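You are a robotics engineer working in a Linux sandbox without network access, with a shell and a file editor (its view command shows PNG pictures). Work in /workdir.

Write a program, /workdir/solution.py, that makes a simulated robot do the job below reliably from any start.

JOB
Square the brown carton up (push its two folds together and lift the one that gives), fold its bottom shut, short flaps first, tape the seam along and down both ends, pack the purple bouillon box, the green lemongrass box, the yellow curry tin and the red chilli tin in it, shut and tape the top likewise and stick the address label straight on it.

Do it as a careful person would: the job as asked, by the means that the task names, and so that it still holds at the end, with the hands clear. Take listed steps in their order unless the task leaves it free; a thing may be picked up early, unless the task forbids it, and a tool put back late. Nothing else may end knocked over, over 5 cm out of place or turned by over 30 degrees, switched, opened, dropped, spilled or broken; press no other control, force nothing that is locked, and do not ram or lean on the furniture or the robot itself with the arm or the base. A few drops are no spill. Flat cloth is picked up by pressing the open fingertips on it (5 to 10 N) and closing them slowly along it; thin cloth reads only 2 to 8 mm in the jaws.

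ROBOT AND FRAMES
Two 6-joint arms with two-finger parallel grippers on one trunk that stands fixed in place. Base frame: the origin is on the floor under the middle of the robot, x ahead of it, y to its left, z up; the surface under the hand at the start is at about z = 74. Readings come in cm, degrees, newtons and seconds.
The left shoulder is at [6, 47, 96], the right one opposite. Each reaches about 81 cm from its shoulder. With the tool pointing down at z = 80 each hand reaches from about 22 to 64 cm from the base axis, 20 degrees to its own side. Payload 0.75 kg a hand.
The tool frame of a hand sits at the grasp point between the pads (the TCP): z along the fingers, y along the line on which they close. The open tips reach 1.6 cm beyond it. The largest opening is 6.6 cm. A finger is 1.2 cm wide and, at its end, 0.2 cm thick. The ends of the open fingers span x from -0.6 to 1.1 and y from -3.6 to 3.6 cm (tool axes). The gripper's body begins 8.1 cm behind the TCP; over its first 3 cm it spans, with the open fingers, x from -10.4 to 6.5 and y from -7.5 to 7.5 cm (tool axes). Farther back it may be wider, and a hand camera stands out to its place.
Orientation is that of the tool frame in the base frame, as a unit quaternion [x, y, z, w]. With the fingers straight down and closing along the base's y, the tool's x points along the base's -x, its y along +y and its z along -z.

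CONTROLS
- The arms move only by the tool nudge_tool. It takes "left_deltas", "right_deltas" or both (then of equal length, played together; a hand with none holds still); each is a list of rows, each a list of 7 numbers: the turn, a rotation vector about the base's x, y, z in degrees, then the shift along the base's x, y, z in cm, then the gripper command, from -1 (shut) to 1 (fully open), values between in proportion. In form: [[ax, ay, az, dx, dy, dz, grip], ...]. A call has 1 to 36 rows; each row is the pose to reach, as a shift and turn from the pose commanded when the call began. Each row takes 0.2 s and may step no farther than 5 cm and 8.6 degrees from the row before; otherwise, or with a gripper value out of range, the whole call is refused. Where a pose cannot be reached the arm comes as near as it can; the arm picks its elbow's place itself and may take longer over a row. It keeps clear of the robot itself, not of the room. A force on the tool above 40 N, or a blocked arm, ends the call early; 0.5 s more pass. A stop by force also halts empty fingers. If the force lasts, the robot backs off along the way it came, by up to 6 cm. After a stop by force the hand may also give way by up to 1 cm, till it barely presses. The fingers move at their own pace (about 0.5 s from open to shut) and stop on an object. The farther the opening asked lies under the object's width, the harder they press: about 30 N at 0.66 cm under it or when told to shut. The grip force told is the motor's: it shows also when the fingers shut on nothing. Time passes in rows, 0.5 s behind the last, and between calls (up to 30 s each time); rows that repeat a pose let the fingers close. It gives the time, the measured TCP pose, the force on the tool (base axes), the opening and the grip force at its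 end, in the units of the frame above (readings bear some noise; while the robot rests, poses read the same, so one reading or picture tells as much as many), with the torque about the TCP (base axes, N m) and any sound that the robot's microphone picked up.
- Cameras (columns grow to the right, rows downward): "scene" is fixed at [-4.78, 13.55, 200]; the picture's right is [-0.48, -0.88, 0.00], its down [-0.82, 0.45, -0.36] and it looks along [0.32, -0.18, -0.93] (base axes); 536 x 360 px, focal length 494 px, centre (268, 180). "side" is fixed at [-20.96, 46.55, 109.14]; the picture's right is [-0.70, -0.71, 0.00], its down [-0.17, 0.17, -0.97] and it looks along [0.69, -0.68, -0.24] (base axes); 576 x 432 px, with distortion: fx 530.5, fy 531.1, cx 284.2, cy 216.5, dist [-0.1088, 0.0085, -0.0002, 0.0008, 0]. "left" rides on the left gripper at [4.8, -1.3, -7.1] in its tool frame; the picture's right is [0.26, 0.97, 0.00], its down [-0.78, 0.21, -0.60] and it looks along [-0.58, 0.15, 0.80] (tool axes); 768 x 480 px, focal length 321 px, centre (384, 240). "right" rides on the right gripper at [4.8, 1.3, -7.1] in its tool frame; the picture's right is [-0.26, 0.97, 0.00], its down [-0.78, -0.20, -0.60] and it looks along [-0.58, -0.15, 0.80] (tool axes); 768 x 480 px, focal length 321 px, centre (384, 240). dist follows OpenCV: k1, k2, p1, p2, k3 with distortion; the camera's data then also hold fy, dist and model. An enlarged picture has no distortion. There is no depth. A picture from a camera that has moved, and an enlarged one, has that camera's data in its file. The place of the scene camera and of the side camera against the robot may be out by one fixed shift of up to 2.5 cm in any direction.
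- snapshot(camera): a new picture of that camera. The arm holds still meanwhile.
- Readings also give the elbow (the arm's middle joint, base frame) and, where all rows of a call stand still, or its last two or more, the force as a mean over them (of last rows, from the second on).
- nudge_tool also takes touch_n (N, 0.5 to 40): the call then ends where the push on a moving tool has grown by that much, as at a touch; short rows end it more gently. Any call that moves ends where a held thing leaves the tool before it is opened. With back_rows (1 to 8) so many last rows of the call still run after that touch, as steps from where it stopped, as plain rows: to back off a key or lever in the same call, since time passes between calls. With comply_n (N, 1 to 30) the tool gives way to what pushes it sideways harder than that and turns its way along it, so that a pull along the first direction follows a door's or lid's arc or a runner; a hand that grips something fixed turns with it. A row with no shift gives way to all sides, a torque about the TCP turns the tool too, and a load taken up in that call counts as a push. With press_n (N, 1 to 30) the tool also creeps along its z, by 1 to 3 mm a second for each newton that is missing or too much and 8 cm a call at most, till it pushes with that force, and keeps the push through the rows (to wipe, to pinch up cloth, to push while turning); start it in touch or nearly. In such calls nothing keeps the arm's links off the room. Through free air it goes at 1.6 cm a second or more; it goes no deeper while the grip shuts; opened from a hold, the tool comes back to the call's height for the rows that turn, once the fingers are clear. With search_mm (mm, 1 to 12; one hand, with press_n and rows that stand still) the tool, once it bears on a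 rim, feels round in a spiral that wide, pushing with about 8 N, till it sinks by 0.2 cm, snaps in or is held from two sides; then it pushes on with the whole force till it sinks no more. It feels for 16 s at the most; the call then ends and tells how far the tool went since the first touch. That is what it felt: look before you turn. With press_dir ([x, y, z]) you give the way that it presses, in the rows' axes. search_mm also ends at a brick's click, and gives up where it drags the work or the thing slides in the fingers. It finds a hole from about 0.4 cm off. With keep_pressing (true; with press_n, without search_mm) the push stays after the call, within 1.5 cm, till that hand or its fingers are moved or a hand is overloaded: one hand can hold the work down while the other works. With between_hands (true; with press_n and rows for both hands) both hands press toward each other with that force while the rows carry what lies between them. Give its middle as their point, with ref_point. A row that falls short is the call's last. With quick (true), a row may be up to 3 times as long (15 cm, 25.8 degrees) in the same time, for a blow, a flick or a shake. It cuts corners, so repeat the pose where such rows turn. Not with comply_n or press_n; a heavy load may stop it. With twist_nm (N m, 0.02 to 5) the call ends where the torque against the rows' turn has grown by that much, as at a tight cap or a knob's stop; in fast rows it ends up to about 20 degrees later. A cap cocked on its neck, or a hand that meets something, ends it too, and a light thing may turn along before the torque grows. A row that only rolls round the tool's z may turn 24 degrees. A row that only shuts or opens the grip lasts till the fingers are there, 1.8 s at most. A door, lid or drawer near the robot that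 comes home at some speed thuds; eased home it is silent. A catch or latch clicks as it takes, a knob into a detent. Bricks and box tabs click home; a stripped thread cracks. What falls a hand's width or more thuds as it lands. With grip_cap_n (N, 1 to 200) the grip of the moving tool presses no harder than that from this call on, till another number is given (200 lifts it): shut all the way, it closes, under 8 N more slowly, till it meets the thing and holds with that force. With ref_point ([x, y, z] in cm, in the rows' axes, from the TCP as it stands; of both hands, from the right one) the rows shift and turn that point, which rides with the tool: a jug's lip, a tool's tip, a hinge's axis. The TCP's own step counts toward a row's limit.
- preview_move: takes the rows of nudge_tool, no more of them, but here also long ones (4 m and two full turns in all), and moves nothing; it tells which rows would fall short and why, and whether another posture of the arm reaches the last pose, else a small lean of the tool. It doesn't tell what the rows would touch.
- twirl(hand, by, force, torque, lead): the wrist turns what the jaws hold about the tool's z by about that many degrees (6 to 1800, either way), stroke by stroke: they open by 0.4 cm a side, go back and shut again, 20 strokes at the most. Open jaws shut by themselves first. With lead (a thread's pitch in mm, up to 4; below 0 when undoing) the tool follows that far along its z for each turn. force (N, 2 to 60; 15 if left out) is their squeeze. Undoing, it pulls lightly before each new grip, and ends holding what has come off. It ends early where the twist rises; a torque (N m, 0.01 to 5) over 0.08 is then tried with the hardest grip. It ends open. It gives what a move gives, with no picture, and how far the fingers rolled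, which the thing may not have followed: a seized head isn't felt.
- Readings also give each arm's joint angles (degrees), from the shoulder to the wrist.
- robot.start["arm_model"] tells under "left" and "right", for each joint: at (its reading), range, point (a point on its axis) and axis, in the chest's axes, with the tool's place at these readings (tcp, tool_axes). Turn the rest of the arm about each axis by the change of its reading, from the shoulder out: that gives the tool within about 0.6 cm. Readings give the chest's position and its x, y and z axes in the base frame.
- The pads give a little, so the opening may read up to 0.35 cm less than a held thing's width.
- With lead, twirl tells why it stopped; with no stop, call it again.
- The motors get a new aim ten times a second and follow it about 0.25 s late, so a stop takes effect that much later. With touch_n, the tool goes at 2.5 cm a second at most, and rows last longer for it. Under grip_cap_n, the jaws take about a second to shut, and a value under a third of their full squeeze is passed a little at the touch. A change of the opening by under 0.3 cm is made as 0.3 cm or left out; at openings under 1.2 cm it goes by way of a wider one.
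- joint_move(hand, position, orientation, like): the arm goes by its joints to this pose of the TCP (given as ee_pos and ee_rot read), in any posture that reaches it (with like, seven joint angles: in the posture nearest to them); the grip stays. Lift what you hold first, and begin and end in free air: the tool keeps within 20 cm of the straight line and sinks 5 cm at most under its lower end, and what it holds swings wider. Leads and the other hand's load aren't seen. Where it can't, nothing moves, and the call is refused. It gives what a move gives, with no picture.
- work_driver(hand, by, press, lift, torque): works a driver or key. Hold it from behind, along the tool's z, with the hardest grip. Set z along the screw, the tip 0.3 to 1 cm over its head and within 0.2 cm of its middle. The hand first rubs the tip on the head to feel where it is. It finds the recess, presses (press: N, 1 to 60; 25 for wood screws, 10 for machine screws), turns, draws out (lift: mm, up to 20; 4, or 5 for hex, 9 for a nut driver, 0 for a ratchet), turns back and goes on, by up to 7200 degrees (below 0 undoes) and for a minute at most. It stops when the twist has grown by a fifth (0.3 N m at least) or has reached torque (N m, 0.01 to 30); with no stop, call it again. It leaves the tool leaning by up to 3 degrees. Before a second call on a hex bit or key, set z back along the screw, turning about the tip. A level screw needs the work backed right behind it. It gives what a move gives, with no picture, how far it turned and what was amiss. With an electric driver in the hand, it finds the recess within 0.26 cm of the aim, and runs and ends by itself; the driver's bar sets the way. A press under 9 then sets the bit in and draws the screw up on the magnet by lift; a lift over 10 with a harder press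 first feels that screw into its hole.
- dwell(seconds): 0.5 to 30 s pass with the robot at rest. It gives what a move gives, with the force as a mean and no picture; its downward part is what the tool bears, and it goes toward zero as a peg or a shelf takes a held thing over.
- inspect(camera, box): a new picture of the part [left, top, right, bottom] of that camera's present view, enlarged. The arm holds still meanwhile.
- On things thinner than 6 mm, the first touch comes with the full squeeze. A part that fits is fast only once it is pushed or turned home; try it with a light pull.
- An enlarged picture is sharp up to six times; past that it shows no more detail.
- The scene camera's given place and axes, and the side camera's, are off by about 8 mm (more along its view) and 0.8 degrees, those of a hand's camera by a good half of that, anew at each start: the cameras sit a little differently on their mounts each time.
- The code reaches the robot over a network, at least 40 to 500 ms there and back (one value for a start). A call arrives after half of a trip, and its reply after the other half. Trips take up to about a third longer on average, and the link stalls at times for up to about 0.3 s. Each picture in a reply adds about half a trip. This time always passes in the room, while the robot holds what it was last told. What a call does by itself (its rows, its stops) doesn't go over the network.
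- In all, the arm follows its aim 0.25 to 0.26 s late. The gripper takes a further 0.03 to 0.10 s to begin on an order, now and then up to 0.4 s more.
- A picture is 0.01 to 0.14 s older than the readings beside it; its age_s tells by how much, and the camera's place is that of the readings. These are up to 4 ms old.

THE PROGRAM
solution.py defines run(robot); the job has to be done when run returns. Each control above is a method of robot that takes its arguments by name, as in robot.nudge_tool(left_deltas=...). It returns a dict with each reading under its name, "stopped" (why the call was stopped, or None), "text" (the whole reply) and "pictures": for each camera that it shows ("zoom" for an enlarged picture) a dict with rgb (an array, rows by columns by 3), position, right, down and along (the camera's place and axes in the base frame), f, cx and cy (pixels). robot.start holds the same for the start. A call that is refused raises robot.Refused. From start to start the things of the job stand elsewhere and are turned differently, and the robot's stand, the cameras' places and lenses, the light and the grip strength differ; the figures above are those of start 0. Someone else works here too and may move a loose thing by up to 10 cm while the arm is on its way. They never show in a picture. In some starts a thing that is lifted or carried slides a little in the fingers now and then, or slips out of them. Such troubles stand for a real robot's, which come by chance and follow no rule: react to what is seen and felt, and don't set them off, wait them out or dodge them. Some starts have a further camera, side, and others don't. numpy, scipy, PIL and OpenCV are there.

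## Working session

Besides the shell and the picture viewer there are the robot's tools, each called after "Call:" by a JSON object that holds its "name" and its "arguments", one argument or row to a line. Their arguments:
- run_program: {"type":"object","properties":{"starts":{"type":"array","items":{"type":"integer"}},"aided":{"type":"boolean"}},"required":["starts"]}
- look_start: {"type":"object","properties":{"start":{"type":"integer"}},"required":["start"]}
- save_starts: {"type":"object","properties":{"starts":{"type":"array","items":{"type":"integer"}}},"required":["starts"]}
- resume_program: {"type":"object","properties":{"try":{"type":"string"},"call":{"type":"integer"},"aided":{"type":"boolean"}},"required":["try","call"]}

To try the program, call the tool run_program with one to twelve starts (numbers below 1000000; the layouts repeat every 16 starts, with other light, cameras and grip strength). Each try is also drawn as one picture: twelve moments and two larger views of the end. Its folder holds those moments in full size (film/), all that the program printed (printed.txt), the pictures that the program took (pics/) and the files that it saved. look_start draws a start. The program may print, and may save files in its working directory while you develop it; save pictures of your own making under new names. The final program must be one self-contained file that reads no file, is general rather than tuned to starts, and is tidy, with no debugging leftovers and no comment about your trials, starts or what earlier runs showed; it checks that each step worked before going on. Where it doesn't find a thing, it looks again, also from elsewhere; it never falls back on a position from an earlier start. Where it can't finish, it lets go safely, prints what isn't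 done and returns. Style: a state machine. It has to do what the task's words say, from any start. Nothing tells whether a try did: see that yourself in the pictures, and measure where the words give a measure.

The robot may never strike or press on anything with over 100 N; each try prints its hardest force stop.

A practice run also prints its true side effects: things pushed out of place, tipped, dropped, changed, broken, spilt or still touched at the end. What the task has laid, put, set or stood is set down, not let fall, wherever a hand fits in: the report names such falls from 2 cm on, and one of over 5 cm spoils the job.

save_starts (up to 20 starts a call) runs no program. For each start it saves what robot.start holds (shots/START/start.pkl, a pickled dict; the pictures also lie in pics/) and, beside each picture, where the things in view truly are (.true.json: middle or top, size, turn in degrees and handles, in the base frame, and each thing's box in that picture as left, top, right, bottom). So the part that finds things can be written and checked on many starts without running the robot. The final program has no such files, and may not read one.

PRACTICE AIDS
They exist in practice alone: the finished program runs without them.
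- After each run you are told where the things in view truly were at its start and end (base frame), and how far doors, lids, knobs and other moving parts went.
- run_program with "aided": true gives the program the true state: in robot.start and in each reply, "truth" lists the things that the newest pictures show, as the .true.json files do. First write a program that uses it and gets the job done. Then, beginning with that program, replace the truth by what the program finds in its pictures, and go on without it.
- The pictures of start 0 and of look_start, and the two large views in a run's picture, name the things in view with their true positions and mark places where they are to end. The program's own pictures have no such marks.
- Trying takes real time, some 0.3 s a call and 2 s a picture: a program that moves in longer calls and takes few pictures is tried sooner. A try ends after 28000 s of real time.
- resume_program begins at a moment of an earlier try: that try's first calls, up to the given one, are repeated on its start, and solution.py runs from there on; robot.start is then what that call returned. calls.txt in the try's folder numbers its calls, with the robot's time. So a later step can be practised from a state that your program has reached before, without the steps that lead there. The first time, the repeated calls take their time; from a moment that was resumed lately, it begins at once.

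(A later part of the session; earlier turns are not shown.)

```bash
cd /workdir && cat src/p3_vision.py src/p4_things.py lib.py tmp/t6.py
```

```text
# -------------------------------------------------------------------- vision

# Colours in the plane of log(R/G) and log(G/B): direction, spread and full strength.
HUES = dict(card=(58, 20, 0.38), tape=(62, 12, 0.8), yellow=(80, 11, 0.9), green=(125, 25, 0.55),
            red=(8, 20, 0.8), purple=(-64, 28, 0.42))


def table_white(rgb):
    """The colour of the grey table top: the commonest bright tone that is nearly neutral."""
    p = cv2.blur(rgb, (3, 3))[::3, ::3].reshape(-1, 3) + 1.0
    p = p[p.mean(1) >= np.median(p.mean(1))]
    chroma, middle, white = np.log(p[:, :2] / p[:, 1:]), np.zeros(2), np.median(p, 0)
    for radius in (0.35, 0.2, 0.1, 0.06):
        near = np.linalg.norm(chroma - middle, axis=1) < radius
        if near.sum() > 20:
            middle, white = np.median(chroma[near], 0), np.median(p[near], 0)
    return white


def sample(image, uv):
    flat = uv.astype(np.float32).reshape(len(uv), -1, 2)
    return cv2.remap(image, flat[..., 0], flat[..., 1], cv2.INTER_LINEAR).reshape(uv.shape[:-1])


class View:
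    """A picture and its camera; colours are taken relative to the table."""

    def __init__(self, picture, white):
        self.rgb, self.f, self.centre = picture['rgb'], picture['f'], V(picture['cx'], picture['cy']) - 0.5
        self.camera = pose(np.column_stack([picture[k] for k in ('right', 'down', 'along')]), picture['position'])
        self.size = V(*self.rgb.shape[1::-1])
        p = (cv2.GaussianBlur(self.rgb.astype(np.float32), (0, 0), 0.7) / white + 0.03).astype(np.float32)
        a, b = np.log(p[..., 0] / p[..., 1]), np.log(p[..., 1] / p[..., 2])
        self.light, self.hue, self.chroma = p.mean(2), np.degrees(np.arctan2(b, a)), np.hypot(a, b)
        self.dark = ((self.light < 0.45) & (self.chroma < 0.15) | (self.light < 0.09)).astype(np.float32)

    def tint(self, colour):
        """How strongly each pixel shows a colour, from 0 to 1."""
        if colour == 'paper':
            return np.clip((self.light - 0.45) / 0.7, 0, 1) * (self.chroma < 0.2)
        hue, spread, full = HUES[colour]
        strength = np.clip(self.chroma / full * 2 - 1.2, 0, 0.8) / 0.8 if colour == 'tape' else np.clip(self.chroma / full, 0, 1)
        return strength * np.clip(2 - np.abs(wrap(self.hue - hue)) / spread, 0, 1)

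    def local(self, points):
        return at(inv(self.camera), points)

    def flat(self, points):
        return self.centre + self.f * points[..., :2] / np.maximum(points[..., 2:], 1e-3)

    def pixel(self, points):
        return self.flat(self.local(points))

    def shows(self, points):
        """Which points lie in the picture with no dark part of the robot on them."""
        uv = self.pixel(points)
        return ((uv > 2) & (uv < self.size - 3)).all(-1) & (sample(self.dark, uv) < 0.3)

    def outlines(self, solids):
        """Per convex solid (camera frame): its outline's pixels, and its corners as blends of the solid's."""
        out = {}
        for k, P in enumerate(solids):
            front, eye = P[:, 2] > 0.5, np.eye(len(P))
            W = [eye[i] for i in np.flatnonzero(front)]
            W += [eye[i] + (eye[j] - eye[i]) * (P[i, 2] - 0.5) / (P[i, 2] - P[j, 2])
                  for i in np.flatnonzero(front) for j in np.flatnonzero(~front)]
            if len(W) > 2:
                uv = self.flat(np.array(W) @ P)
                order = cv2.convexHull(uv.astype(np.float32), returnPoints=False)[:, 0]
                out[k] = uv[order], np.array(W)[order]
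        return out

    def rim(self, solids):
        """Points on the solids' common silhouette: solid, blend of its corners, pixel, outward normal, pixels per mm."""
        cover, rows = np.zeros(self.light.shape, np.uint8), []
        for k, (uv, W) in self.outlines(solids).items():
            cv2.fillConvexPoly(cover, np.round(uv * 8).astype(np.int32), 1, cv2.LINE_8, 3)
            depth = W @ solids[k][:, 2]
            for i in range(len(uv)):
                a, d = uv[i - 1], uv[i] - uv[i - 1] + 1e-9
                ends = np.sort([(4 - a) / d, (self.size - 5 - a) / d], axis=0)
                lo, hi = max(0, *ends[0]), min(1, *ends[1])
                n = int(norm(d) * (hi - lo) / max(3, 0.4 * self.f / max(depth[i - 1], depth[i], 12)) + 0.5)
                if n > 0:
                    t = (lo + (hi - lo) * (np.arange(n) + 0.5) / n)[:, None]
                    near = (1 - t) / depth[i - 1] + t / depth[i]
                    s = t / depth[i] / near
                    rows.append((np.full(n, k), W[i - 1] * (1 - s) + W[i] * s, a + t * d,
                                 np.tile(unit([d[1], -d[0]]), (n, 1)), 0.1 * self.f * near[:, 0]))
        if not rows:
            return None
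        which, W, uv, normal, scale = map(np.concatenate, zip(*rows))
        across = np.maximum(scale, 1)[:, None, None] * normal[:, None] * V(2, 4.5, -2.5)[:, None]
        inside = sample(cover.astype(np.float32), uv[:, None] + across)
        keep = (inside[:, :2].max(1) < 0.3) & (inside[:, 2] > 0.5) & (scale < 8)
        return [x[keep] for x in (which, W, uv, normal, scale)] if keep.any() else None


def find_edges(tint, dark, uv, step, reach):
    """After how many steps outward the colour ends, whether it does so against a free background,
    and whether the starting point is hidden."""
    w, rows = max(3, reach // 5), np.arange(len(uv))
    line = uv[:, None] + step[:, None] * np.arange(-reach - w - 1, reach + w + 2)[:, None]
    dark = sample(dark, line)
    colour, shade = (np.cumsum(np.pad(x, ((0, 0), (1, 0))), axis=1) for x in (sample(tint, line), dark))
    drop = (2 * colour[:, w:-w] - colour[:, :-2 * w] - colour[:, 2 * w:]) / w
    blocked = shade[:, 2 * w:] - shade[:, w:-w] > 0.4 * w
    offset = np.arange(drop.shape[1]) - reach - 1.5
    i = np.argmax((drop * ~blocked * np.exp(-0.5 * (offset / reach) ** 2))[:, 1:-1], axis=1) + 1
    a, b, c = drop[rows, i - 1], drop[rows, i], drop[rows, i + 1]
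    good = (b > 0.33) & (b >= a) & (b >= c) & ~blocked[rows, i] & (dark[rows, i + 2 * w] < 0.5)
    return offset[i] + 0.5 * (a - c) / np.minimum(a - 2 * b + c, -1e-3), good, dark[:, reach + w - 2:reach + w + 6].max(1) > 0.5


class Fit:
    """Fits the silhouette of model(x), a list of convex solids, to a colour in some views.

    spread holds the prior deviations, or the covariance, of x; reach is how far the rim is sought, in mm.
    share is the part of the visible rim that was found, count the number of its points."""

    def __init__(self, views, colour, model, start, spread, reach, tolerance=2.5):
        start, spread = np.array(start, float), np.asarray(spread, float)
        self.x, self.cov = start.copy(), spread if spread.ndim == 2 else np.diag(spread ** 2)
        self.share, self.count, prior = 0.0, 0, np.linalg.inv(self.cov)
        images = [(view, view.tint(colour), view.dark * (colour != 'paper')) for view in views]
        reaches = [reach] + [int(max(5, reach * 0.62 ** k)) for k in range(int(np.log(max(reach, 5) / 5) / 0.478) + 3)]
        for reach in reaches:
            variants = [np.array(model(self.x + d)) for d in np.vstack([0 * start, 0.01 * np.eye(len(start))])]
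            parts = [p for p in (self.measure(*image, variants, reach) for image in images) if p]
            if not parts:
                self.share, self.count = 0.0, 0
                return
            J, found, good, hidden = map(np.concatenate, zip(*parts))
            step = np.zeros(len(start))
            for scale in (1.0, 0.6, 0.4, 0.3):
                weight = good / (1 + ((found - J @ step) / (scale * reach)) ** 2) ** 2 / max(2.0, reach / 3) ** 2
                self.cov = np.linalg.inv(J.T * weight @ J + prior)
                step = self.cov @ (J.T * weight @ found + prior @ (start - self.x))
            self.x += step
            hit = good & (np.abs(found - J @ step) < tolerance)
            self.count, self.share = int(hit.sum()), hit.sum() / max(1, (hit | ~hidden).sum())

    @staticmethod
    def measure(view, tint, dark, variants, reach):
        """Per rim point: its motion with each parameter and its distance to the edge (mm), and find_edges' flags."""
        rim = view.rim(view.local(variants[0]))
        if rim is None:
            return None
        which, W, uv, normal, scale = rim
        stride = np.maximum(scale, 0.9)
        found, good, hidden = find_edges(tint, dark, uv, normal * stride[:, None], reach)
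        across = np.array([np.sum(view.pixel(np.einsum('nk,nkj->nj', W, S[which])) * normal, 1) for S in variants])
        return ((across[1:] - across[0]) / 0.01 / scale).T, found * stride / scale, good, hidden


def search(view, colour, solids, level, region, yaws, around=None):
    """Slide the solids' footprint over a level; gives its best contrast, x, y and yaw in the region (x0, x1, y0, y1)."""
    k = 3.0
    r = int(k * (max(np.linalg.norm(S[:, :2], axis=1).max() for S in solids + (around or [])) + 2))
    xs, ys = (np.arange(lo * k - r, hi * k + r) / k for lo, hi in (region[:2], region[2:]))
    image = sample(view.tint(colour), view.pixel(np.stack(np.meshgrid(xs, ys, [level]), -1)[:, :, 0]))

    def footprint(shapes, yaw):
        mask = np.zeros((2 * r + 1, 2 * r + 1), np.uint8)
        for S in shapes:
            cv2.fillConvexPoly(mask, cv2.convexHull(np.round((S @ turn(Z, yaw).T)[:, :2] * k + r).astype(np.int32)), 1)
        return mask

    best = []
    for yaw in yaws:
        inside = footprint(solids, yaw)
        ring = (footprint(around, yaw) if around else cv2.dilate(inside, cv2.getStructuringElement(cv2.MORPH_ELLIPSE, (11, 11)))) & (1 - inside)
        score = cv2.matchTemplate(image, (inside / inside.sum() - ring / ring.sum()).astype(np.float32), cv2.TM_CCORR)
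        row, column = np.unravel_index(score.argmax(), score.shape)
        best.append((float(score.max()), xs[column + r], ys[row + r], yaw))
    return max(best)


class Eyes:
    """The cameras. errors holds what calibration finds: the scene camera's shift and turn, then for each arm
    its joint offsets and its camera's shift and turn on the mount, then the flat carton's x, y and yaw."""

    def __init__(self, hands):
        self.hands, pictures = hands, hands.robot.start['pictures']
        self.white = {name: table_white(pictures[name]['rgb']) for name in ('scene', 'left', 'right')}
        self.errors = np.zeros(33)
        self.overview = self.view(pictures['scene'])
        self.doubt = np.diag(np.r_[[1.8] * 3, [0.6] * 3, ([2.0] * 6 + [0.3, 0.3, 0.5] + [0.4] * 3) * 2, 5, 5, 5] ** 2)

    def true_camera(self, view, errors):
        if view.arm is None:
            return nudged(errors, view.given[:3, 3]) @ view.given
        own = errors[6:18] if view.arm.side == 'left' else errors[18:30]
        return view.arm.correction(view.reading, own[:6]) @ view.given @ nudged(own[6:], np.zeros(3))

    def view(self, picture, arm=None):
        view = View(picture, self.white[arm.side if arm else 'scene'])
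        view.given, view.arm, view.reading = view.camera, arm, arm and arm.reading
        view.camera = self.true_camera(view, self.errors)
        return view

    def hand(self, arm):
        return self.view(self.hands.call('snapshot', camera=arm.side)['pictures'][arm.side], arm)

    def scene(self, points=None, border=5.0):
        """The scene camera's picture, enlarged on the points if there are any."""
        if points is None:
            return self.view(self.hands.call('snapshot', camera='scene')['pictures']['scene'])
        whole, points = self.overview, np.reshape(points, (-1, 3))
        uv, pad = whole.pixel(points), border * whole.f / whole.local(points)[:, 2].min()
        half = whole.size * np.clip(((np.ptp(uv, axis=0) / 2 + pad) / whole.size).max(), 1 / 12, 0.5)
        middle = np.clip((uv.min(0) + uv.max(0)) / 2, half, whole.size - half)
        box = [int(round(c)) for c in np.r_[middle - half, middle + half]]
        return self.view(self.hands.call('inspect', camera='scene', box=box)['pictures']['zoom'])

    def calibrate(self, view, solids):
        """Refine the errors from one more picture of the flat carton; tells whether it fitted."""
        def model(x):
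            camera = nudged(x[33:], view.camera[:3, 3]) @ self.true_camera(view, x)
            return at(view.camera @ inv(camera) @ on_table(*x[30:33]), solids)
        view.camera = self.true_camera(view, self.errors)
        doubt = np.diag(np.r_[np.zeros(33), [0.08] * 3, [0.15] * 3] ** 2)
        doubt[:33, :33] = self.doubt
        unsure = view.arm is None or np.trace(self.doubt[6:12, 6:12] if view.arm.side == 'left' else self.doubt[18:24, 18:24]) > 12
        fit = Fit([view], 'card', model, np.r_[self.errors, np.zeros(6)], doubt, 70 if unsure else 25)
        if fit.share < 0.7 or fit.count < 60:
            return False
        self.errors, self.doubt = fit.x[:33], fit.cov[:33, :33]
        self.overview.camera = self.true_camera(self.overview, self.errors)
        for arm, offset in zip(self.hands.arms, (self.errors[6:12], self.errors[18:24])):
            arm.offset = offset
            arm.goal = arm.pose
        return True


# -------------------------------------------------------------------- things

BOARD = 0.35
FRONT, RIGHT, BACK, LEFT = range(4)
CUBE = grid((0, 1), (0, 1), (0, 1))
FLAP = 7.55


def carton_solids(square, upper, lower):
    """Walls and flaps in the front wall's frame: x along it, y from the upper flaps to the lower ones, z inward.
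    square is the angle between the walls; a flap's angle is 0 when open and 90 when shut."""
    across, corner, out = V(cosd(square), 0, sind(square)), V(-11, 0, BOARD / 2), []
    for k, (d, length) in enumerate(((X, 22), (across, 15), (-X, 22), (-across, 15))):
        outward, half = V(d[2], 0, -d[0]), (5.1, 4.72)[k % 2]
        out.append(corner - Y * half + CUBE @ np.array([d * length, Y * 2 * half, outward * BOARD]))
        for end, a in ((-Y, upper[k]), (Y, lower[k])):
            along, face = end * cosd(a) - outward * sind(a), outward * cosd(a) + end * sind(a)
            hinge = corner + end * half + (outward - face) * BOARD / 2 + d * BOARD
            out.append(hinge + CUBE @ np.array([d * (length - 2 * BOARD), along * FLAP, face * BOARD]))
        corner = corner + d * length
    return np.array(out)
"""exec the parts into one namespace: from lib import *"""
import glob,os,sys,pickle,json,time
for _f in sorted(glob.glob('/workdir/src/p*.py')): exec(compile(open(_f).read(),_f,'exec'),globals())
np.set_printoptions(precision=2,suppress=True,linewidth=170)
def load_pic(path):
    p=json.load(open(path.replace('.png','.json'))); p={k:(np.array(v,float) if isinstance(v,list) else v) for k,v in p.items()}
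    p['rgb']=cv2.imread(path)[...,::-1].copy(); return p
def drawn(view,solids,colour=None):
    im=np.ascontiguousarray(view.rgb[...,::-1]); S=view.local(np.array(solids))
    for uv,W in view.outlines(S).values(): cv2.polylines(im,[np.round(uv*8).astype(np.int32)],True,(255,200,0),1,cv2.LINE_AA,3)
    r=colour and view.rim(S)
    if r:
        st=np.maximum(r[4],.9); f,g,h=find_edges(view.tint(colour),view.dark*(colour!='paper'),r[2],r[3]*st[:,None],5); hit=g&(np.abs(f*st/r[4])<2.5)
        for p,a,b in zip(r[2],hit,h):
            if a or not b: cv2.circle(im,tuple(np.round(p).astype(int).tolist()),2,(0,255,0) if a else (0,0,255),-1)
    return im
import sys; sys.path.insert(0,'/workdir')
from lib import *
import lib
class Rb: pass
def setup(s):
    truth,data=pickle.load(open(f'/workdir/runs/075_start{s}/data.pkl','rb')); rb=Rb(); rb.start=dict(data[0][2],pictures={k:next(p for c,p,r in data if c==k) for k in('scene','left','right')})
    H=Hands(rb); E=Eyes(H)
    def view(i):
        c,p,r=data[i]; arm=getattr(H,c,None)
        if arm: arm.read(r)
        return E.view(p,arm)
    return truth,data,H,E,view
def flat(): return carton_solids(2,[0]*4,[0]*4)+Z*BOARD/2
if __name__=='__main__':
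  for s in (19,20,24,31):
    res=[]
    for k in (22,8,6,4):
        truth,data,H,E,view=setup(s); c=truth['brown carton']; t0=time.time()
        sc=search(view(0),'card',[flat().reshape(-1,3)],74.8,(20,65,-40,15),range(-178,0,4)); E.errors[30:]=sc[1:]; ok=[E.calibrate(view(1),flat())]
        for arm in H.arms[::-1]:
            idx=[i for i,d in enumerate(data) if d[0]==arm.side]; Q=np.array([data[i][2][arm.side+'_joint angles'] for i in idx])*V(1,1,0,1,.6,1,.3); ch=[int(np.argmin(np.linalg.norm(Q-Q.mean(0),axis=1)))]
            while len(ch)<min(k,len(idx)): ch.append(int(np.argmax(np.linalg.norm(Q[:,None]-Q[ch],axis=2).min(1))))
            ok+=[E.calibrate(view(idx[j]),flat()) for j in ch]
        tips=[at(a.forward(q+a.offset),(0,0,TIP)) for a in H.arms for q in (V(45,30,80,0,70,40),V(60,35,86,-80,30,19),V(30,10,128,70,54,-12))]
        P=V(42,-14,90); cam=E.overview.camera@inv(E.overview.given); res.append((np.array(tips),at(cam,P)))
        print(s,k,f'{time.time()-t0:.1f}s',sum(ok),len(ok),'sc',round(sc[0],2),'carton',E.errors[30:]-V(*c['centre'][:2],c['yaw']),'tips',np.linalg.norm(res[-1][0]-res[0][0],axis=1),'scene',res[-1][1]-res[0][1],*(['mounts',E.errors[12:18],E.errors[24:30]] if k==22 else []))
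```

```bash
cd /workdir && cat steps.py
```

```text
from base import *
def drag(H,o2,yaw2):
    o,u,v=frame(H); u2=heading(yaw2); v2=np.cross(Z,u2); o2=V(*o2,TABLE)
    def hands(o,u,v,z):
        a,b=o-5*u+Z*(z+1.0),o+18*u+Z*(z+1.2)
        return tip_pose(aim(tilt(u,35),x=-u),a),tip_pose(aim(tilt(-u,15),x=u),b)
    L,R=hands(o,u,v,10); L2,R2=hands(o2,u2,v2,0)
    H.swing('right',R,start_q('right',[R,R2])); H.swing('left',L,start_q('left',[L,L2]))
    H.move(*hands(o,u,v,5)); H.move(*hands(o,u,v,1.3),hold=1)
    a=feel(H,'left',-Z,3); b=feel(H,'right',-Z,3); L,R=hands(o,u,v,0)
    dl,dr=a[2,3]-L[2,3]-0.35,b[2,3]-R[2,3]-0.35
    H.move(shifted(L2,Z*dl),shifted(R2,Z*dr),cm=1,hold=1,free=False)
    H.move(shifted(L2,Z*4),shifted(R2,Z*10)); carton_truth(H,'dragged')
    if H.dry: H.truth['brown carton'].update(centre=[*o2[:2],74.2],yaw=yaw2)
def pinch_up(H):
    o,u,v=frame(H); t0=50
    RR=aim(tilt(v,t0),x=u); s=np.sign(-RR[2,1]); off=(0,3.5*s,TIP)
    Rp=o+13*u-14.3*v
    enter(H,'right',[tip_pose(RR,Rp+Z*12,off),tip_pose(RR,Rp-Z,off),tip_pose(RR,Rp+4*v,off),pose(aim(-Z,x=u),Rp+4*v+Z*26)],direct=False)
    H.move(right=tip_pose(RR,Rp+Z*6,off)); H.move(right=tip_pose(RR,Rp+Z*1.0,off),hold=1)
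    TR=feel(H,'right',-Z,3); H.show('touch','r')
    T=shifted(TR,Z*0.35); H.move(right=[shifted(TR,Z*0.9),T],hold=1,free=False); settle(H,right=T)
    T=shifted(T,v*3.2); H.move(right=T,cm=0.5,hold=1,free=False); carton_truth(H,'in')
    tip=at(T,off); far=V(tip[0],tip[1],TABLE)+v*24.7; z0=tip[2]-TABLE-0.35
    def up(phi,more,w=6.6,deep=0):
        d=v*cosd(phi)-Z*sind(phi)
        return tip_pose(aim(tilt(v,min(t0,88-phi)),x=u),far-d*(24.7-deep)+v*more+Z*(z0+0.35),(0,(w/2+0.2)*s,TIP))
    H.move(right=[up(3,0.4),up(10,0.7),up(20,1.0)],cm=0.8,hold=1,free=False); carton_truth(H,'20')
    H.move(right=[up(30,1.3),up(40,1.6),up(50,1.9)],cm=1.0,hold=1,free=False); carton_truth(H,'50')
    ws=np.linspace(6.6,0,13)[1:]
    H.play({'right':[up(50,1.9,w,0.5) for w in ws]+[up(50,1.9,0,0.5)]*3},{'right':list(ws/3.3-1)},free=False); H.show('pinch','r'); carton_truth(H)
    assert H.width('right')>0.05
    H.move(right=[up(60,-3,0),up(75,-8,0),up(88,-14,0)],cm=2,hold=1,free=False); H.show('90','r'); carton_truth(H)
    print(H.truth.get('brown carton'))
def regrip(H,deep=2.8):
    T=H.aim['right']; c=H.truth['brown carton']
    T=shifted(T,-Z*(c['centre'][2]-12.55-TABLE)); H.move(right=T,cm=0.5,hold=1,free=False)
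    H.move(gr=1.4/3.3-1,hold=1,free=False); carton_truth(H,'open')
    T=shifted(T,-Z*deep); H.move(right=T,cm=0.5,hold=1,free=False); carton_truth(H,'down')
    H.move(gr=-1,hold=2,free=False); H.show('regrip','r'); carton_truth(H)
def open_up(H):
    T=H.aim['right']; u=heading(-45); v=np.cross(Z,u); P=V(43,-11,103.5)
    R=pose(aim(-Z,x=u),P); D=P-9*u; D[2]=P[2]-6.6
    def left(th,off=0,r=11):
        w=-u*cosd(th)-v*sind(th); n=v*cosd(th)-u*sind(th)
        hd=np.degrees(np.arctan2(-n[1],-n[0])); hd=-60+0.45*(hd+60)
        return tip_pose(aim(heading(hd),x=-Z),D+w*r+n*(0.4+off))
    H.move(right=[shifted(T,Z*6),R],gl=-1,hold=1); carton_truth(H,'carried')
    enter(H,'left',[shifted(left(0,8),Z*6),left(0,6)]+[left(t) for t in range(0,140,20)],direct=False)
    H.move(left=[left(0,6),left(0,1)],hold=1)
    th=152; a=0
    for k in range(3):
        H.move(left=[left(t) for t in np.linspace(a,th,12)],cm=2,hold=4,free=False); carton_truth(H,th)
        H.move(left=[left(t) for t in np.linspace(th,85,6)[1:]]+[left(80,3)],cm=3,hold=2,free=False); carton_truth(H,'rest')
        e=90-wall_angle(H); a=80
        if e<3.5: break
    H.move(left=left(80,8)); T=pose(aim(-Z,x=u),(42,-8,96.8))
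    H.move(left=shifted(H.aim['left'],V(-3,14,4)),right=[shifted(T,Z*5),T],cm=1.5,hold=1,free=False); carton_truth(H,'down')
    H.move(gr=0.2,hold=1,free=False); H.move(right=shifted(T,Z*7)); carton_truth(H,'free')
def tall(H,h=25.5,grow=0):
    o,u,v=box_frame(H); H.things['box']=[block(np.column_stack([u,v,Z]),o+Z*h/2,(23+grow,16+grow,h))]
def box_frame(H):
    """centre of the tube on the table, u along the long walls (left to right wall), v front to back"""
    if 'frame' in H.memo:
        if H.dry: o,y=H.memo['frame']; return o,heading(y),heading(y+90)
        c=H.seen['brown carton']; y=c['yaw']+1.3; o=V(*c['centre'][:2],TABLE)-7.68*heading(c['yaw']+92.6); y0=H.memo['frame'][1]; y=y0+(y-y0+90)%180-90
        return o,heading(y),heading(y+90)
    c=H.seen['brown carton']; u=heading(c['yaw']); v=np.cross(Z,u); th=wall_angle(H) or 90
    return V(*c['centre'][:2],TABLE)+7.68*(u*cosd(th)+v*sind(th)),u,v
def G(w): return min(1,max(-1,w/3.3-1))
def end_axes(H):
    o,u,v=box_frame(H); th=wall_angle(H) or 90; e=u*cosd(th)+v*sind(th); return o,u,e,np.cross(e,Z)
def choose(H,s,options):
    """of several (path, ...) the one that can be followed and is nearest"""
    def worth(op):
        w=follow(s,dense(op[0]))
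        return min(w[0][0],12)-np.abs(w[0][1][0]-H.q(s)).sum()/100 if w else -999
    return max(options,key=worth)
def on_flap(h,d,a,r,off=0.0): return h+r*(Z*cosd(a)+d*sind(a))+(Z*sind(a)-d*cosd(a))*(0.35+off)
def finger(p,d,e,t,lean=0,w=6.6):
    """pose whose inner fingertip is at p, the hand tilted out by t"""
    R=aim(tilt(d,t)*cosd(lean)-e*sind(lean),x=e)
    return tip_pose(R,p,(0,np.sign(R[:,1]@d)*(w/2+0.1),TIP))
def lag(a,most): return most*min(a,25)/25*max(0,cosd(a))*(1+a/150)
def tuck_rows(h,d,e,a0,most,t0=20):
    rows=[]
    for a in list(np.arange(a0,90,7.5))+list(np.arange(90,160,8.4)):
        p=on_flap(h-e*1.5,d,a,np.interp(a,(0,90,157),(5.6,5.6,4.7)),0.1)+d*lag(a,most); t=np.interp(a,(0,80,157),(t0,22,18))
        w=6.6 if a<100 else min(6.6,((p-h)@d+0.3)/cosd(t))
        rows.append((finger(p,d,e,t,np.interp(a,(50,100),(0,12)),w),w,a))
    return rows
def play_rows(H,s,rows,hold=1):
    rows=rows+[rows[-1]]*hold
    return H.play({s:[r[0] for r in rows]},{s:[G(r[1]) for r in rows]},free=False)
def short_pair(H,rim=17.3):
    tall(H); o,u,e0,n=end_axes(H); h=o+u*11+Z*rim; d=-n
    def turnp(e): return lambda a,r=5.3: tip_pose(aim(-(Z*cosd(a)+d*sind(a)),x=e),on_flap(h,d,a,r,-0.17))
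    path,P,e=choose(H,'right',[([shifted(turnp(e)(0),Z*4.5+d*0),turnp(e)(0),turnp(e)(50),turnp(e)(20)]+[r[0] for r in tuck_rows(h,d,e,10,0)],turnp(e),e) for e in (e0,-e0)])
    H.move(gl=1,gr=1); goto(H,'right',path)
    H.move(right=P(0),cm=1.5,hold=1); H.move(gr=-1,hold=1,free=False); H.show('pinch','r'); carton_truth(H)
    H.move(right=[P(a) for a in (17,34,50)],deg=6,hold=2,free=False); carton_truth(H,50)
    H.move(right=[P(35),P(20)],free=False); H.move(gr=1,free=False)
    H.move(right=[shifted(P(10),Z*3.5),finger(on_flap(h-e*1.5,d,0,9,1),d,e,20),finger(on_flap(h-e*1.5,d,10,5.6,1),d,e,20)],hold=1); carton_truth(H,'let go')
    o,u,e0,n=end_axes(H); h=o+u*11+Z*rim; d=-n; e=e0*np.sign(e0@e); hl=o-u*11+Z*rim
    def stop(e,off): return finger(hl-e*1.5+n*(-0.45-off)-Z*1.2,n,e,35)
    path,el=choose(H,'left',[([stop(x,5),stop(x,0),finger(on_flap(hl-x*1.5,n,0,5.6,1.5),n,x,35)]+[r[0] for r in tuck_rows(hl,n,x,0,0,35)],x) for x in (e0,-e0)])
    goto(H,'left',path); H.move(left=[stop(el,2),stop(el,0)],cm=1.5,hold=1); H.show('stop'); carton_truth(H)
    rows=tuck_rows(h,d,e,10,1.0)
    for lo,hi in ((0,50),(50,100),(100,170)): play_rows(H,'right',[r for r in rows if lo<=r[2]<hi]); H.show(hi); carton_truth(H)
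    o,u,e0,n=end_axes(H); hl=o-u*11+Z*rim; el=e0*np.sign(e0@el)
    H.move(left=[stop(el,1.5),finger(on_flap(hl-el*1.5,n,0,5.6,1.2),n,el,35)],hold=1)
    rows2=tuck_rows(hl,n,el,0,1.0,35)
    for lo,hi in ((0,50),(50,100),(100,170)): play_rows(H,'left',[r for r in rows2 if lo<=r[2]<hi]); H.show(hi); carton_truth(H)
    back=lambda rows:[r for r in rows if r[2]>=88][::-1]
    a,b=back(rows2),back(rows); a+=[(shifted(a[-1][0],Z*k),6.6) for k in (2,4,6)]; b+=[(shifted(b[-1][0],Z*k),6.6) for k in (2,4,6)]
    H.play({'left':[r[0] for r in a],'right':[r[0] for r in b]},{'left':[G(r[1]) for r in a],'right':[G(r[1]) for r in b]},free=False); carton_truth(H,'rest')
    H.move(left=shifted(H.aim['left'],Z*4-n*7),right=shifted(H.aim['right'],Z*5+n*3))
def long_pair(H,rim=17.7,psi=45):
    tall(H); o,u,v=box_frame(H); hb=o+v*7.5-u*5+Z*rim; ha=o-v*7.5+u*1.5+Z*rim
    RL=aim(tilt(u,psi),x=-u); sl=np.sign(RL[:,1]@v)
    L=lambda a,w,r=5.3,off=0: tip_pose(RL,on_flap(hb,-v,a,r,off),(0,sl*w/2,TIP))
    R=lambda a,r=5.5,off=0.1: finger(on_flap(ha,v,a,r,off)+v*lag(a,2.2),v,-u,np.interp(a,(50,90),(22,28)))
    goto(H,'right',[R(0,5.5,4),R(0),R(45),R(90)])
    l0=L(0,6.6,off=3.1); goto(H,'left',[shifted(l0,-RL[:,2]*6),l0,L(90,6.6,4.2)])
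    H.move(left=l0,right=R(0,5.5,1.5),cm=1.5,hold=1); H.move(gl=-1,hold=1,free=False); H.show('pinch'); carton_truth(H)
    for w in ((0,15,30,45),(60,75,90,96)):
        H.move(right=[R(a,np.interp(a,(50,90),(5.5,5.3))) for a in w],cm=0.8,hold=1,free=False); H.show(w[-1]); carton_truth(H)
    back_flap(H)
def back_flap(H,rim=17.7,psi=45,top=66):
    o,u,v=box_frame(H); hb=o+v*7.5-u*5+Z*rim
    RL=aim(tilt(u,psi),x=-u); sl=np.sign(RL[:,1]@v); r0=at(H.tcp('left'),(0,0,TIP))[2]-hb[2]
    def L(a,t,w,r=r0,lead=0): return tip_pose(turn(u,t)@RL,on_flap(hb,-v,a,r)-v*lead,(0,sl*w/2,TIP)),w
    H.move(left=[L(a,a,0.35,lead=a/top)[0] for a in np.linspace(0,top+4,5)[1:]],deg=6,hold=1,free=False); H.show(top); carton_truth(H)
    play_rows(H,'left',[L(top+4+k*3,(top+4)*(1-k/10),min(4.5,0.3+0.6*k),r0,1+min(k,3)*0.6) for k in range(1,11)]); H.show('upright'); carton_truth(H)
    play_rows(H,'left',[L(a,0,4.5,r,d) for a,r,d in ((108,r0,2),(115,5.8,1.3),(120,6.0,1.0))]); H.show('down'); carton_truth(H)
    H.move(right=shifted(H.aim['right'],Z*10-v*3),hold=1); H.show('held'); carton_truth(H)
def gun_K(H):
    H.snap('scene'); g=H.truth['red tape gun']; print('   gun',{k:v for k,v in g.items() if k not in('name','box','size')})
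def fetch_gun(H):
    tall(H,19); H.snap('scene'); g=H.seen['red tape gun']; P=V(*g['handles'][0])-heading(g['yaw'])*1.2; P[2]=77.0; o,u,v=box_frame(H)
    r=radial('right',P); arm=np.degrees(np.arctan2(r[1],r[0])); off=g['yaw']-arm; way=1 if off>0 else -1; yaw=arm+way*max(abs(off),9); gx=heading(yaw)
    H.memo['gun']=(P,yaw); R=aim(-Z,x=gx); print('gun',P,g['yaw'],yaw)
    goto(H,'right',[pose(R,P+Z*9),pose(R,P)]); H.move(right=pose(R,P),cm=1.5,hold=1); H.move(gr=-1,hold=1,free=False); H.show('shut','r')
    S=V(*(shoulder('right')+r*44)[:2],109); hd=np.degrees(np.arctan2(v[1],v[0])); total=(hd+180-yaw)%360-(0 if way>0 else 360)
    path=[pose(R,P+(S-P)*(1-cosd(a),1-cosd(a),sind(a))) for a in (20,40,60,90)]
    E=o+u*19+Z*40
    path+=[pose(turn(Z,total*k/3)@R,S+(E-S)*k/8) for k in (1,2,3)]
    path+=[pose(aim(tilt(v,65),x=-v),E)]
    check('right',[H.aim['right']]+path)
    H.move(right=path,cm=3,deg=8,hold=1,free=False); H.show('hang')
def gun_now(H):
    if H.dry: H.memo.setdefault('K',pose(aim(V(.73,0,-.68),y=-Y),(-11.6,-1.8,1.2)))
    if H.dry: return H.tcp('right')@inv(H.memo['K'])
    H.snap('scene'); g=H.truth['red tape gun']; T=H.tcp('right'); c=V(*g['centre']); d=c-V(*g['handles'][0])
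    gy=-T[:3,1]
    gx=unit(d-gy*1.8); gx=unit(d-unit(gy-gx*(gy@gx))*1.8); gy=unit(gy-gx*(gy@gx))
    Gp=pose(np.column_stack([gx,gy,np.cross(gx,gy)]),c); H.memo['K']=inv(Gp)@T
    return Gp
def nose(H,tag):
    Gp=gun_now(H); o,u,v=box_frame(H); p=at(Gp,ROLLER)-o; B=np.array([u,v,Z])
    print(f'   nose {tag} uvz',B@p,'gx',B@Gp[:3,0],'K',H.memo['K'][:3,3],H.memo['K'][:3,2], [n for n in H.truth if 'tape' in n and 'gun' not in n]); H.show(tag); carton_truth(H)
def return_gun(H):
    o,u,v=box_frame(H); P,yaw=H.memo['gun']; gx=heading(yaw); R=aim(-Z,x=gx); r=radial('right',P); arm=np.degrees(np.arctan2(r[1],r[0])); way=1 if yaw>arm else -1
    S=V(46,-44,109); hd=np.degrees(np.arctan2(v[1],v[0])); total=(hd+180-yaw)%360-(0 if way>0 else 360); E=o+u*22-v*8+Z*38
    N=lambda s,z,lean=0: gun_pose(o+u*s+Z*(18.05+z),-u,lean)@H.memo['K']
    path=[N(-10,4.5,10),N(14,4.5)]+[pose(turn(Z,total*k/3)@turn(Z,-9*(k==0)*0)@R,S+(E-S)*k/8) for k in (3,2,1)]
    s0=min(4,46-np.linalg.norm((P-shoulder('right'))[:2]))
    at_=lambda s,h: pose(R,V(*(P+gx*s)[:2],TABLE+h))
    lay=[at_(s0,29),at_(s0,25.5),at_(s0-6.3,22.6),at_(s0-11.7,18.5),at_((s0-11.7)/2,13),at_(0,6.8),at_(0,3.2)]
    check('right',[H.aim['right']]+path+lay)
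    H.move(right=path+lay[:1],cm=3,deg=8,hold=1,free=False); gun_K(H)
    H.move(right=lay[1:4],cm=1.5,hold=1,free=False); H.show('lay','r'); gun_K(H)
    H.move(right=lay[4:],cm=1.5,hold=1,free=False); H.show('laid','r'); gun_K(H)
    H.move(gr=1,hold=1,free=False); H.move(right=at_(0,14)); gun_K(H)
def flip(H,spot,yaw,mid=(44,-6),phi=40):
    tall(H,18.5); o,u,v=box_frame(H); B0=pose(np.column_stack([u,v,Z]),o+Z*11.5)
    M=V(11.35-3.3*sind(phi),-(7.85-3.3*cosd(phi)),0); al=np.degrees(np.arctan2(M[1],M[0])); y0=np.degrees(np.arctan2(u[1],u[0]))
    def hands(c,a,roll,t,press):
        """a: heading of the line from the left hand to the right one"""
        B=pose(turn(heading(a),roll)@turn(Z,a-al),c); out=[]
        for k in (-1,1):
            d=-k*heading(-phi); R=B[:3,:3]@aim(d,x=Z); R=turn(R[:,1],(90-t)*np.sign(-R[2,0])*-1*np.sign(1))@R if 0 else turn(np.cross(Z,R[:,2]),90-t)@R
            out.append(tip_pose(R,at(B,k*M+d*press)))
        return out
    c0=o+Z*11.5; c1=V(*mid,TABLE+21); c2=V(*spot,TABLE+6.4); a0=y0+al; a2=yaw-al
    def plan(way):
        return [[hands(c0+Z*5,a0,0,50,-5.5),hands(c0,a0,0,50,-4.5)],[hands(c0,a0,0,50,1.3)],[hands(c0+Z*5,a0,0,50,1.3),hands(c1,-85,0,90,1.6)],
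            [hands(c1,-85,way*a,90,1.6) for a in (30,60,90,120,150,180)],[hands(c2+Z*6,a2,180,50,1.3),hands(c2,a2,180,50,1.3)],[hands(c2,a2,180,50,-4.5),hands(c2+Z*6,a2,180,50,-6)]]
    def worth(way):
        p=sum(plan(way),[]); r=[follow(s,dense([x[i] for x in p])) for i,s in enumerate(SIDES)]; print('check',way,[x and (round(x[0][0]),x[0][1][0].round(0),np.abs(np.array(x[0][1])[:,4]).min().round()) for x in r]); return min(x[0][0] if x else -999 for x in r)
    legs=plan(max((1,-1),key=worth)); H.move(gl=1,gr=1)
    for i,s in enumerate(SIDES): goto(H,s,[x[i] for x in sum(legs,[])])
    for k,leg in enumerate(legs):
        r=H.move([x[0] for x in leg],[x[1] for x in leg],cm=(2,1,2,2,1.5,1.5)[k],deg=6,hold=1,free=k==0); H.show(f'leg{k}'); H.snap('scene'); carton_truth(H)
        assert not r['stopped'] and 'short' not in r['text']

def slide_flare(H,spot,yaw,rim=10.8):
    H.memo['frame']=(V(43.8,-4.6,74),-120); tall(H,18.5); o,u,v=box_frame(H); y0=np.degrees(np.arctan2(u[1],u[0])); o2=V(*spot,TABLE)
    def R(o,y,a=0,r=5.0,x=(1,0)):
        u,v=heading(y),heading(y+90); return tip_pose(turn(u,-a)@aim(tilt(-u,x[1]),x=u*x[0]),on_flap(o-v*7.5+u*3+Z*rim,v,a,r,-0.17))
    ops=[([R(o,y0,0,10,x),R(o,y0,0,5,x),R(o2,yaw,0,5,x),R(o2,yaw,-45,5,x)],x) for x in [(a,b) for a in (1,-1) for b in (0,15,30,-15,-30)]]
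    path,x=choose(H,'right',ops); print('check',x)
    goto(H,'right',path); H.move(right=path[1],cm=1.5,hold=1); H.move(gr=-1,hold=1,free=False); H.show('pinch'); H.snap('scene'); carton_truth(H)
    H.move(right=[R(o+(o2-o)*k,y0+(yaw-y0)*k,0,5,x) for k in np.linspace(0,1,6)[1:]],cm=2,hold=1,free=False); H.memo['frame']=(o2,yaw); H.snap('scene'); carton_truth(H,'slid'); print(box_frame(H))
    tall(H,18.5); o,u,v=box_frame(H); hb=o+v*7.5-u*5+Z*rim; RL=aim(tilt(u,45),x=-u)
    L=lambda a,r=5.0: tip_pose(turn(u,a)@RL,on_flap(hb,-v,a,r,-0.17))
    goto(H,'left',[shifted(L(0),-RL[:,2]*6),L(0),L(-45)]); H.move(left=L(0),cm=1.5,hold=1); H.move(gl=-1,hold=1,free=False); H.show('pinch')
    H.move(left=[shifted(L(a),v*-a/45*2) for a in (-15,-30,-45)],right=[R(o2,yaw,a,5,x) for a in (-15,-30,-45)],deg=5,hold=5,free=False); H.show('flared'); H.snap('scene'); carton_truth(H)
    H.move(left=[L(-30),L(-18)],right=[R(o2,yaw,a,5,x) for a in (-30,-18)],hold=1,free=False); H.move(gl=0.2,gr=0.2,hold=1,free=False)
    H.move(left=L(-18,12),right=R(o2,yaw,-18,12,x)); H.snap('scene'); carton_truth(H,'rest')
GOODS={'purple bouillon box':(9.8,5.0,3.2),'green lemongrass box':(11,4.4,3.4),'yellow curry tin':(5.2,5.2,3.8),'red chilli tin':(4.6,4.6,3.6)}
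def item(H,n):
    if n in H.memo and H.dry: return H.memo[n]
    g=H.seen[n]; return pose(turn(Z,g['yaw']),V(*g['centre'][:2],TABLE))
def hold_pose(n,t=0,off=0):
    """tool in the frame of the thing's foot; camera toward -x, body tilted toward -x by t"""
    return tip_pose(aim(tilt(X,t),x=-X),V(off,0,GOODS[n][2]-2.0))
def take(H,s,n,T,I):
    up=shifted(T,Z*6); goto(H,s,[up,T]); H.move(**{s:T},cm=1.5,hold=1)
    H.move(**{'g'+s[0]:-1},hold=3,free=False,grip_cap_n=10); H.show('took '+n,s[0]); l,w,h=GOODS[n]
    H.move(**{s:shifted(T,Z*7)},cm=2); HELD[s]=at(inv(T)@I,box_points((-l/2,l/2),(-w/2,w/2),(0,h)))
def stage(H,n,to):
    I=item(H,n); tall(H,18.5,3); K=hold_pose(n)
    path,F=choose(H,'left',[([shifted(I@F@K,Z*6),I@F@K,shifted(I@F@K,Z*7),shifted(to@K,Z*7),to@K],F) for F in [pose(turn(Z,a)) for a in (range(0,360,30) if 'tin' in n else (0,180))]])
    take(H,'left',n,path[1],I); H.move(left=path[3:],cm=2.5,hold=1); H.move(gl=1,hold=1,free=False); HELD['left']=None; H.move(left=[path[3],shifted(path[3],V(0,24,12))]); H.snap('scene'); H.memo[n]=to; print(H.truth.get(n))
def pack(H,n,us,row,t,off):
    tall(H,18.5,3); o,u,v=box_frame(H); I=item(H,n); K=hold_pose(n,t,off); rho=14.5*row; w=GOODS[n][1]
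    B=pose(np.column_stack([u,v,Z]),o)
    def P(z,k=1):
        T=B@pose(turn(X,rho*k))@K; want=o+u*(us+off)+v*3.1*row*k+Z*(0.7+GOODS[n][2]-2+w/2*sind(abs(rho*k))+z)
        return shifted(T,want-at(T,(0,0,TIP)))
    down=[P(20,0),P(8,0),P(4,1),P(0)]
    Fs=[pose(turn(Z,a)) for a in (range(0,360,15) if 'tin' in n else (0,180))]
    ok=[[shifted(I@F@K,Z*7),I@F@K] for F in Fs]; ok=[p for p in ok if (w_:=follow('right',dense(p))) and w_[0][0]>3 and room(H,'right',w_[0][1][-1])>0.3]
    print('check',n,len(ok)); path=min(ok,key=lambda p:np.linalg.norm(p[1][:3,3]-20*p[1][:3,2]-shoulder('right'))+abs(ik('right',p[1])[0][5]-40)/20)
    take(H,'right',n,path[1],I); goto(H,'right',down); H.snap('scene'); H.move(right=down[0],hold=1)
    H.move(right=down[1],cm=2,hold=1); H.show('in','r'); H.move(right=down[2:],cm=1.2,hold=1,free=False); H.show('down','r'); H.snap('right'); print(H.truth.get(n))
    H.move(gr=G(min(6.6,w+1.2)),hold=1,free=False,grip_cap_n=200); HELD['right']=None; H.move(right=down[2::-1],cm=2,free=False); H.snap('right'); H.snap('scene'); carton_truth(H)
    o,u,v=box_frame(H); c=H.truth.get(n); print(c and (np.array([u,v,Z])@(V(*c['centre'])-o),c['yaw'],c['tilt'])); H.move(gr=1)
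```

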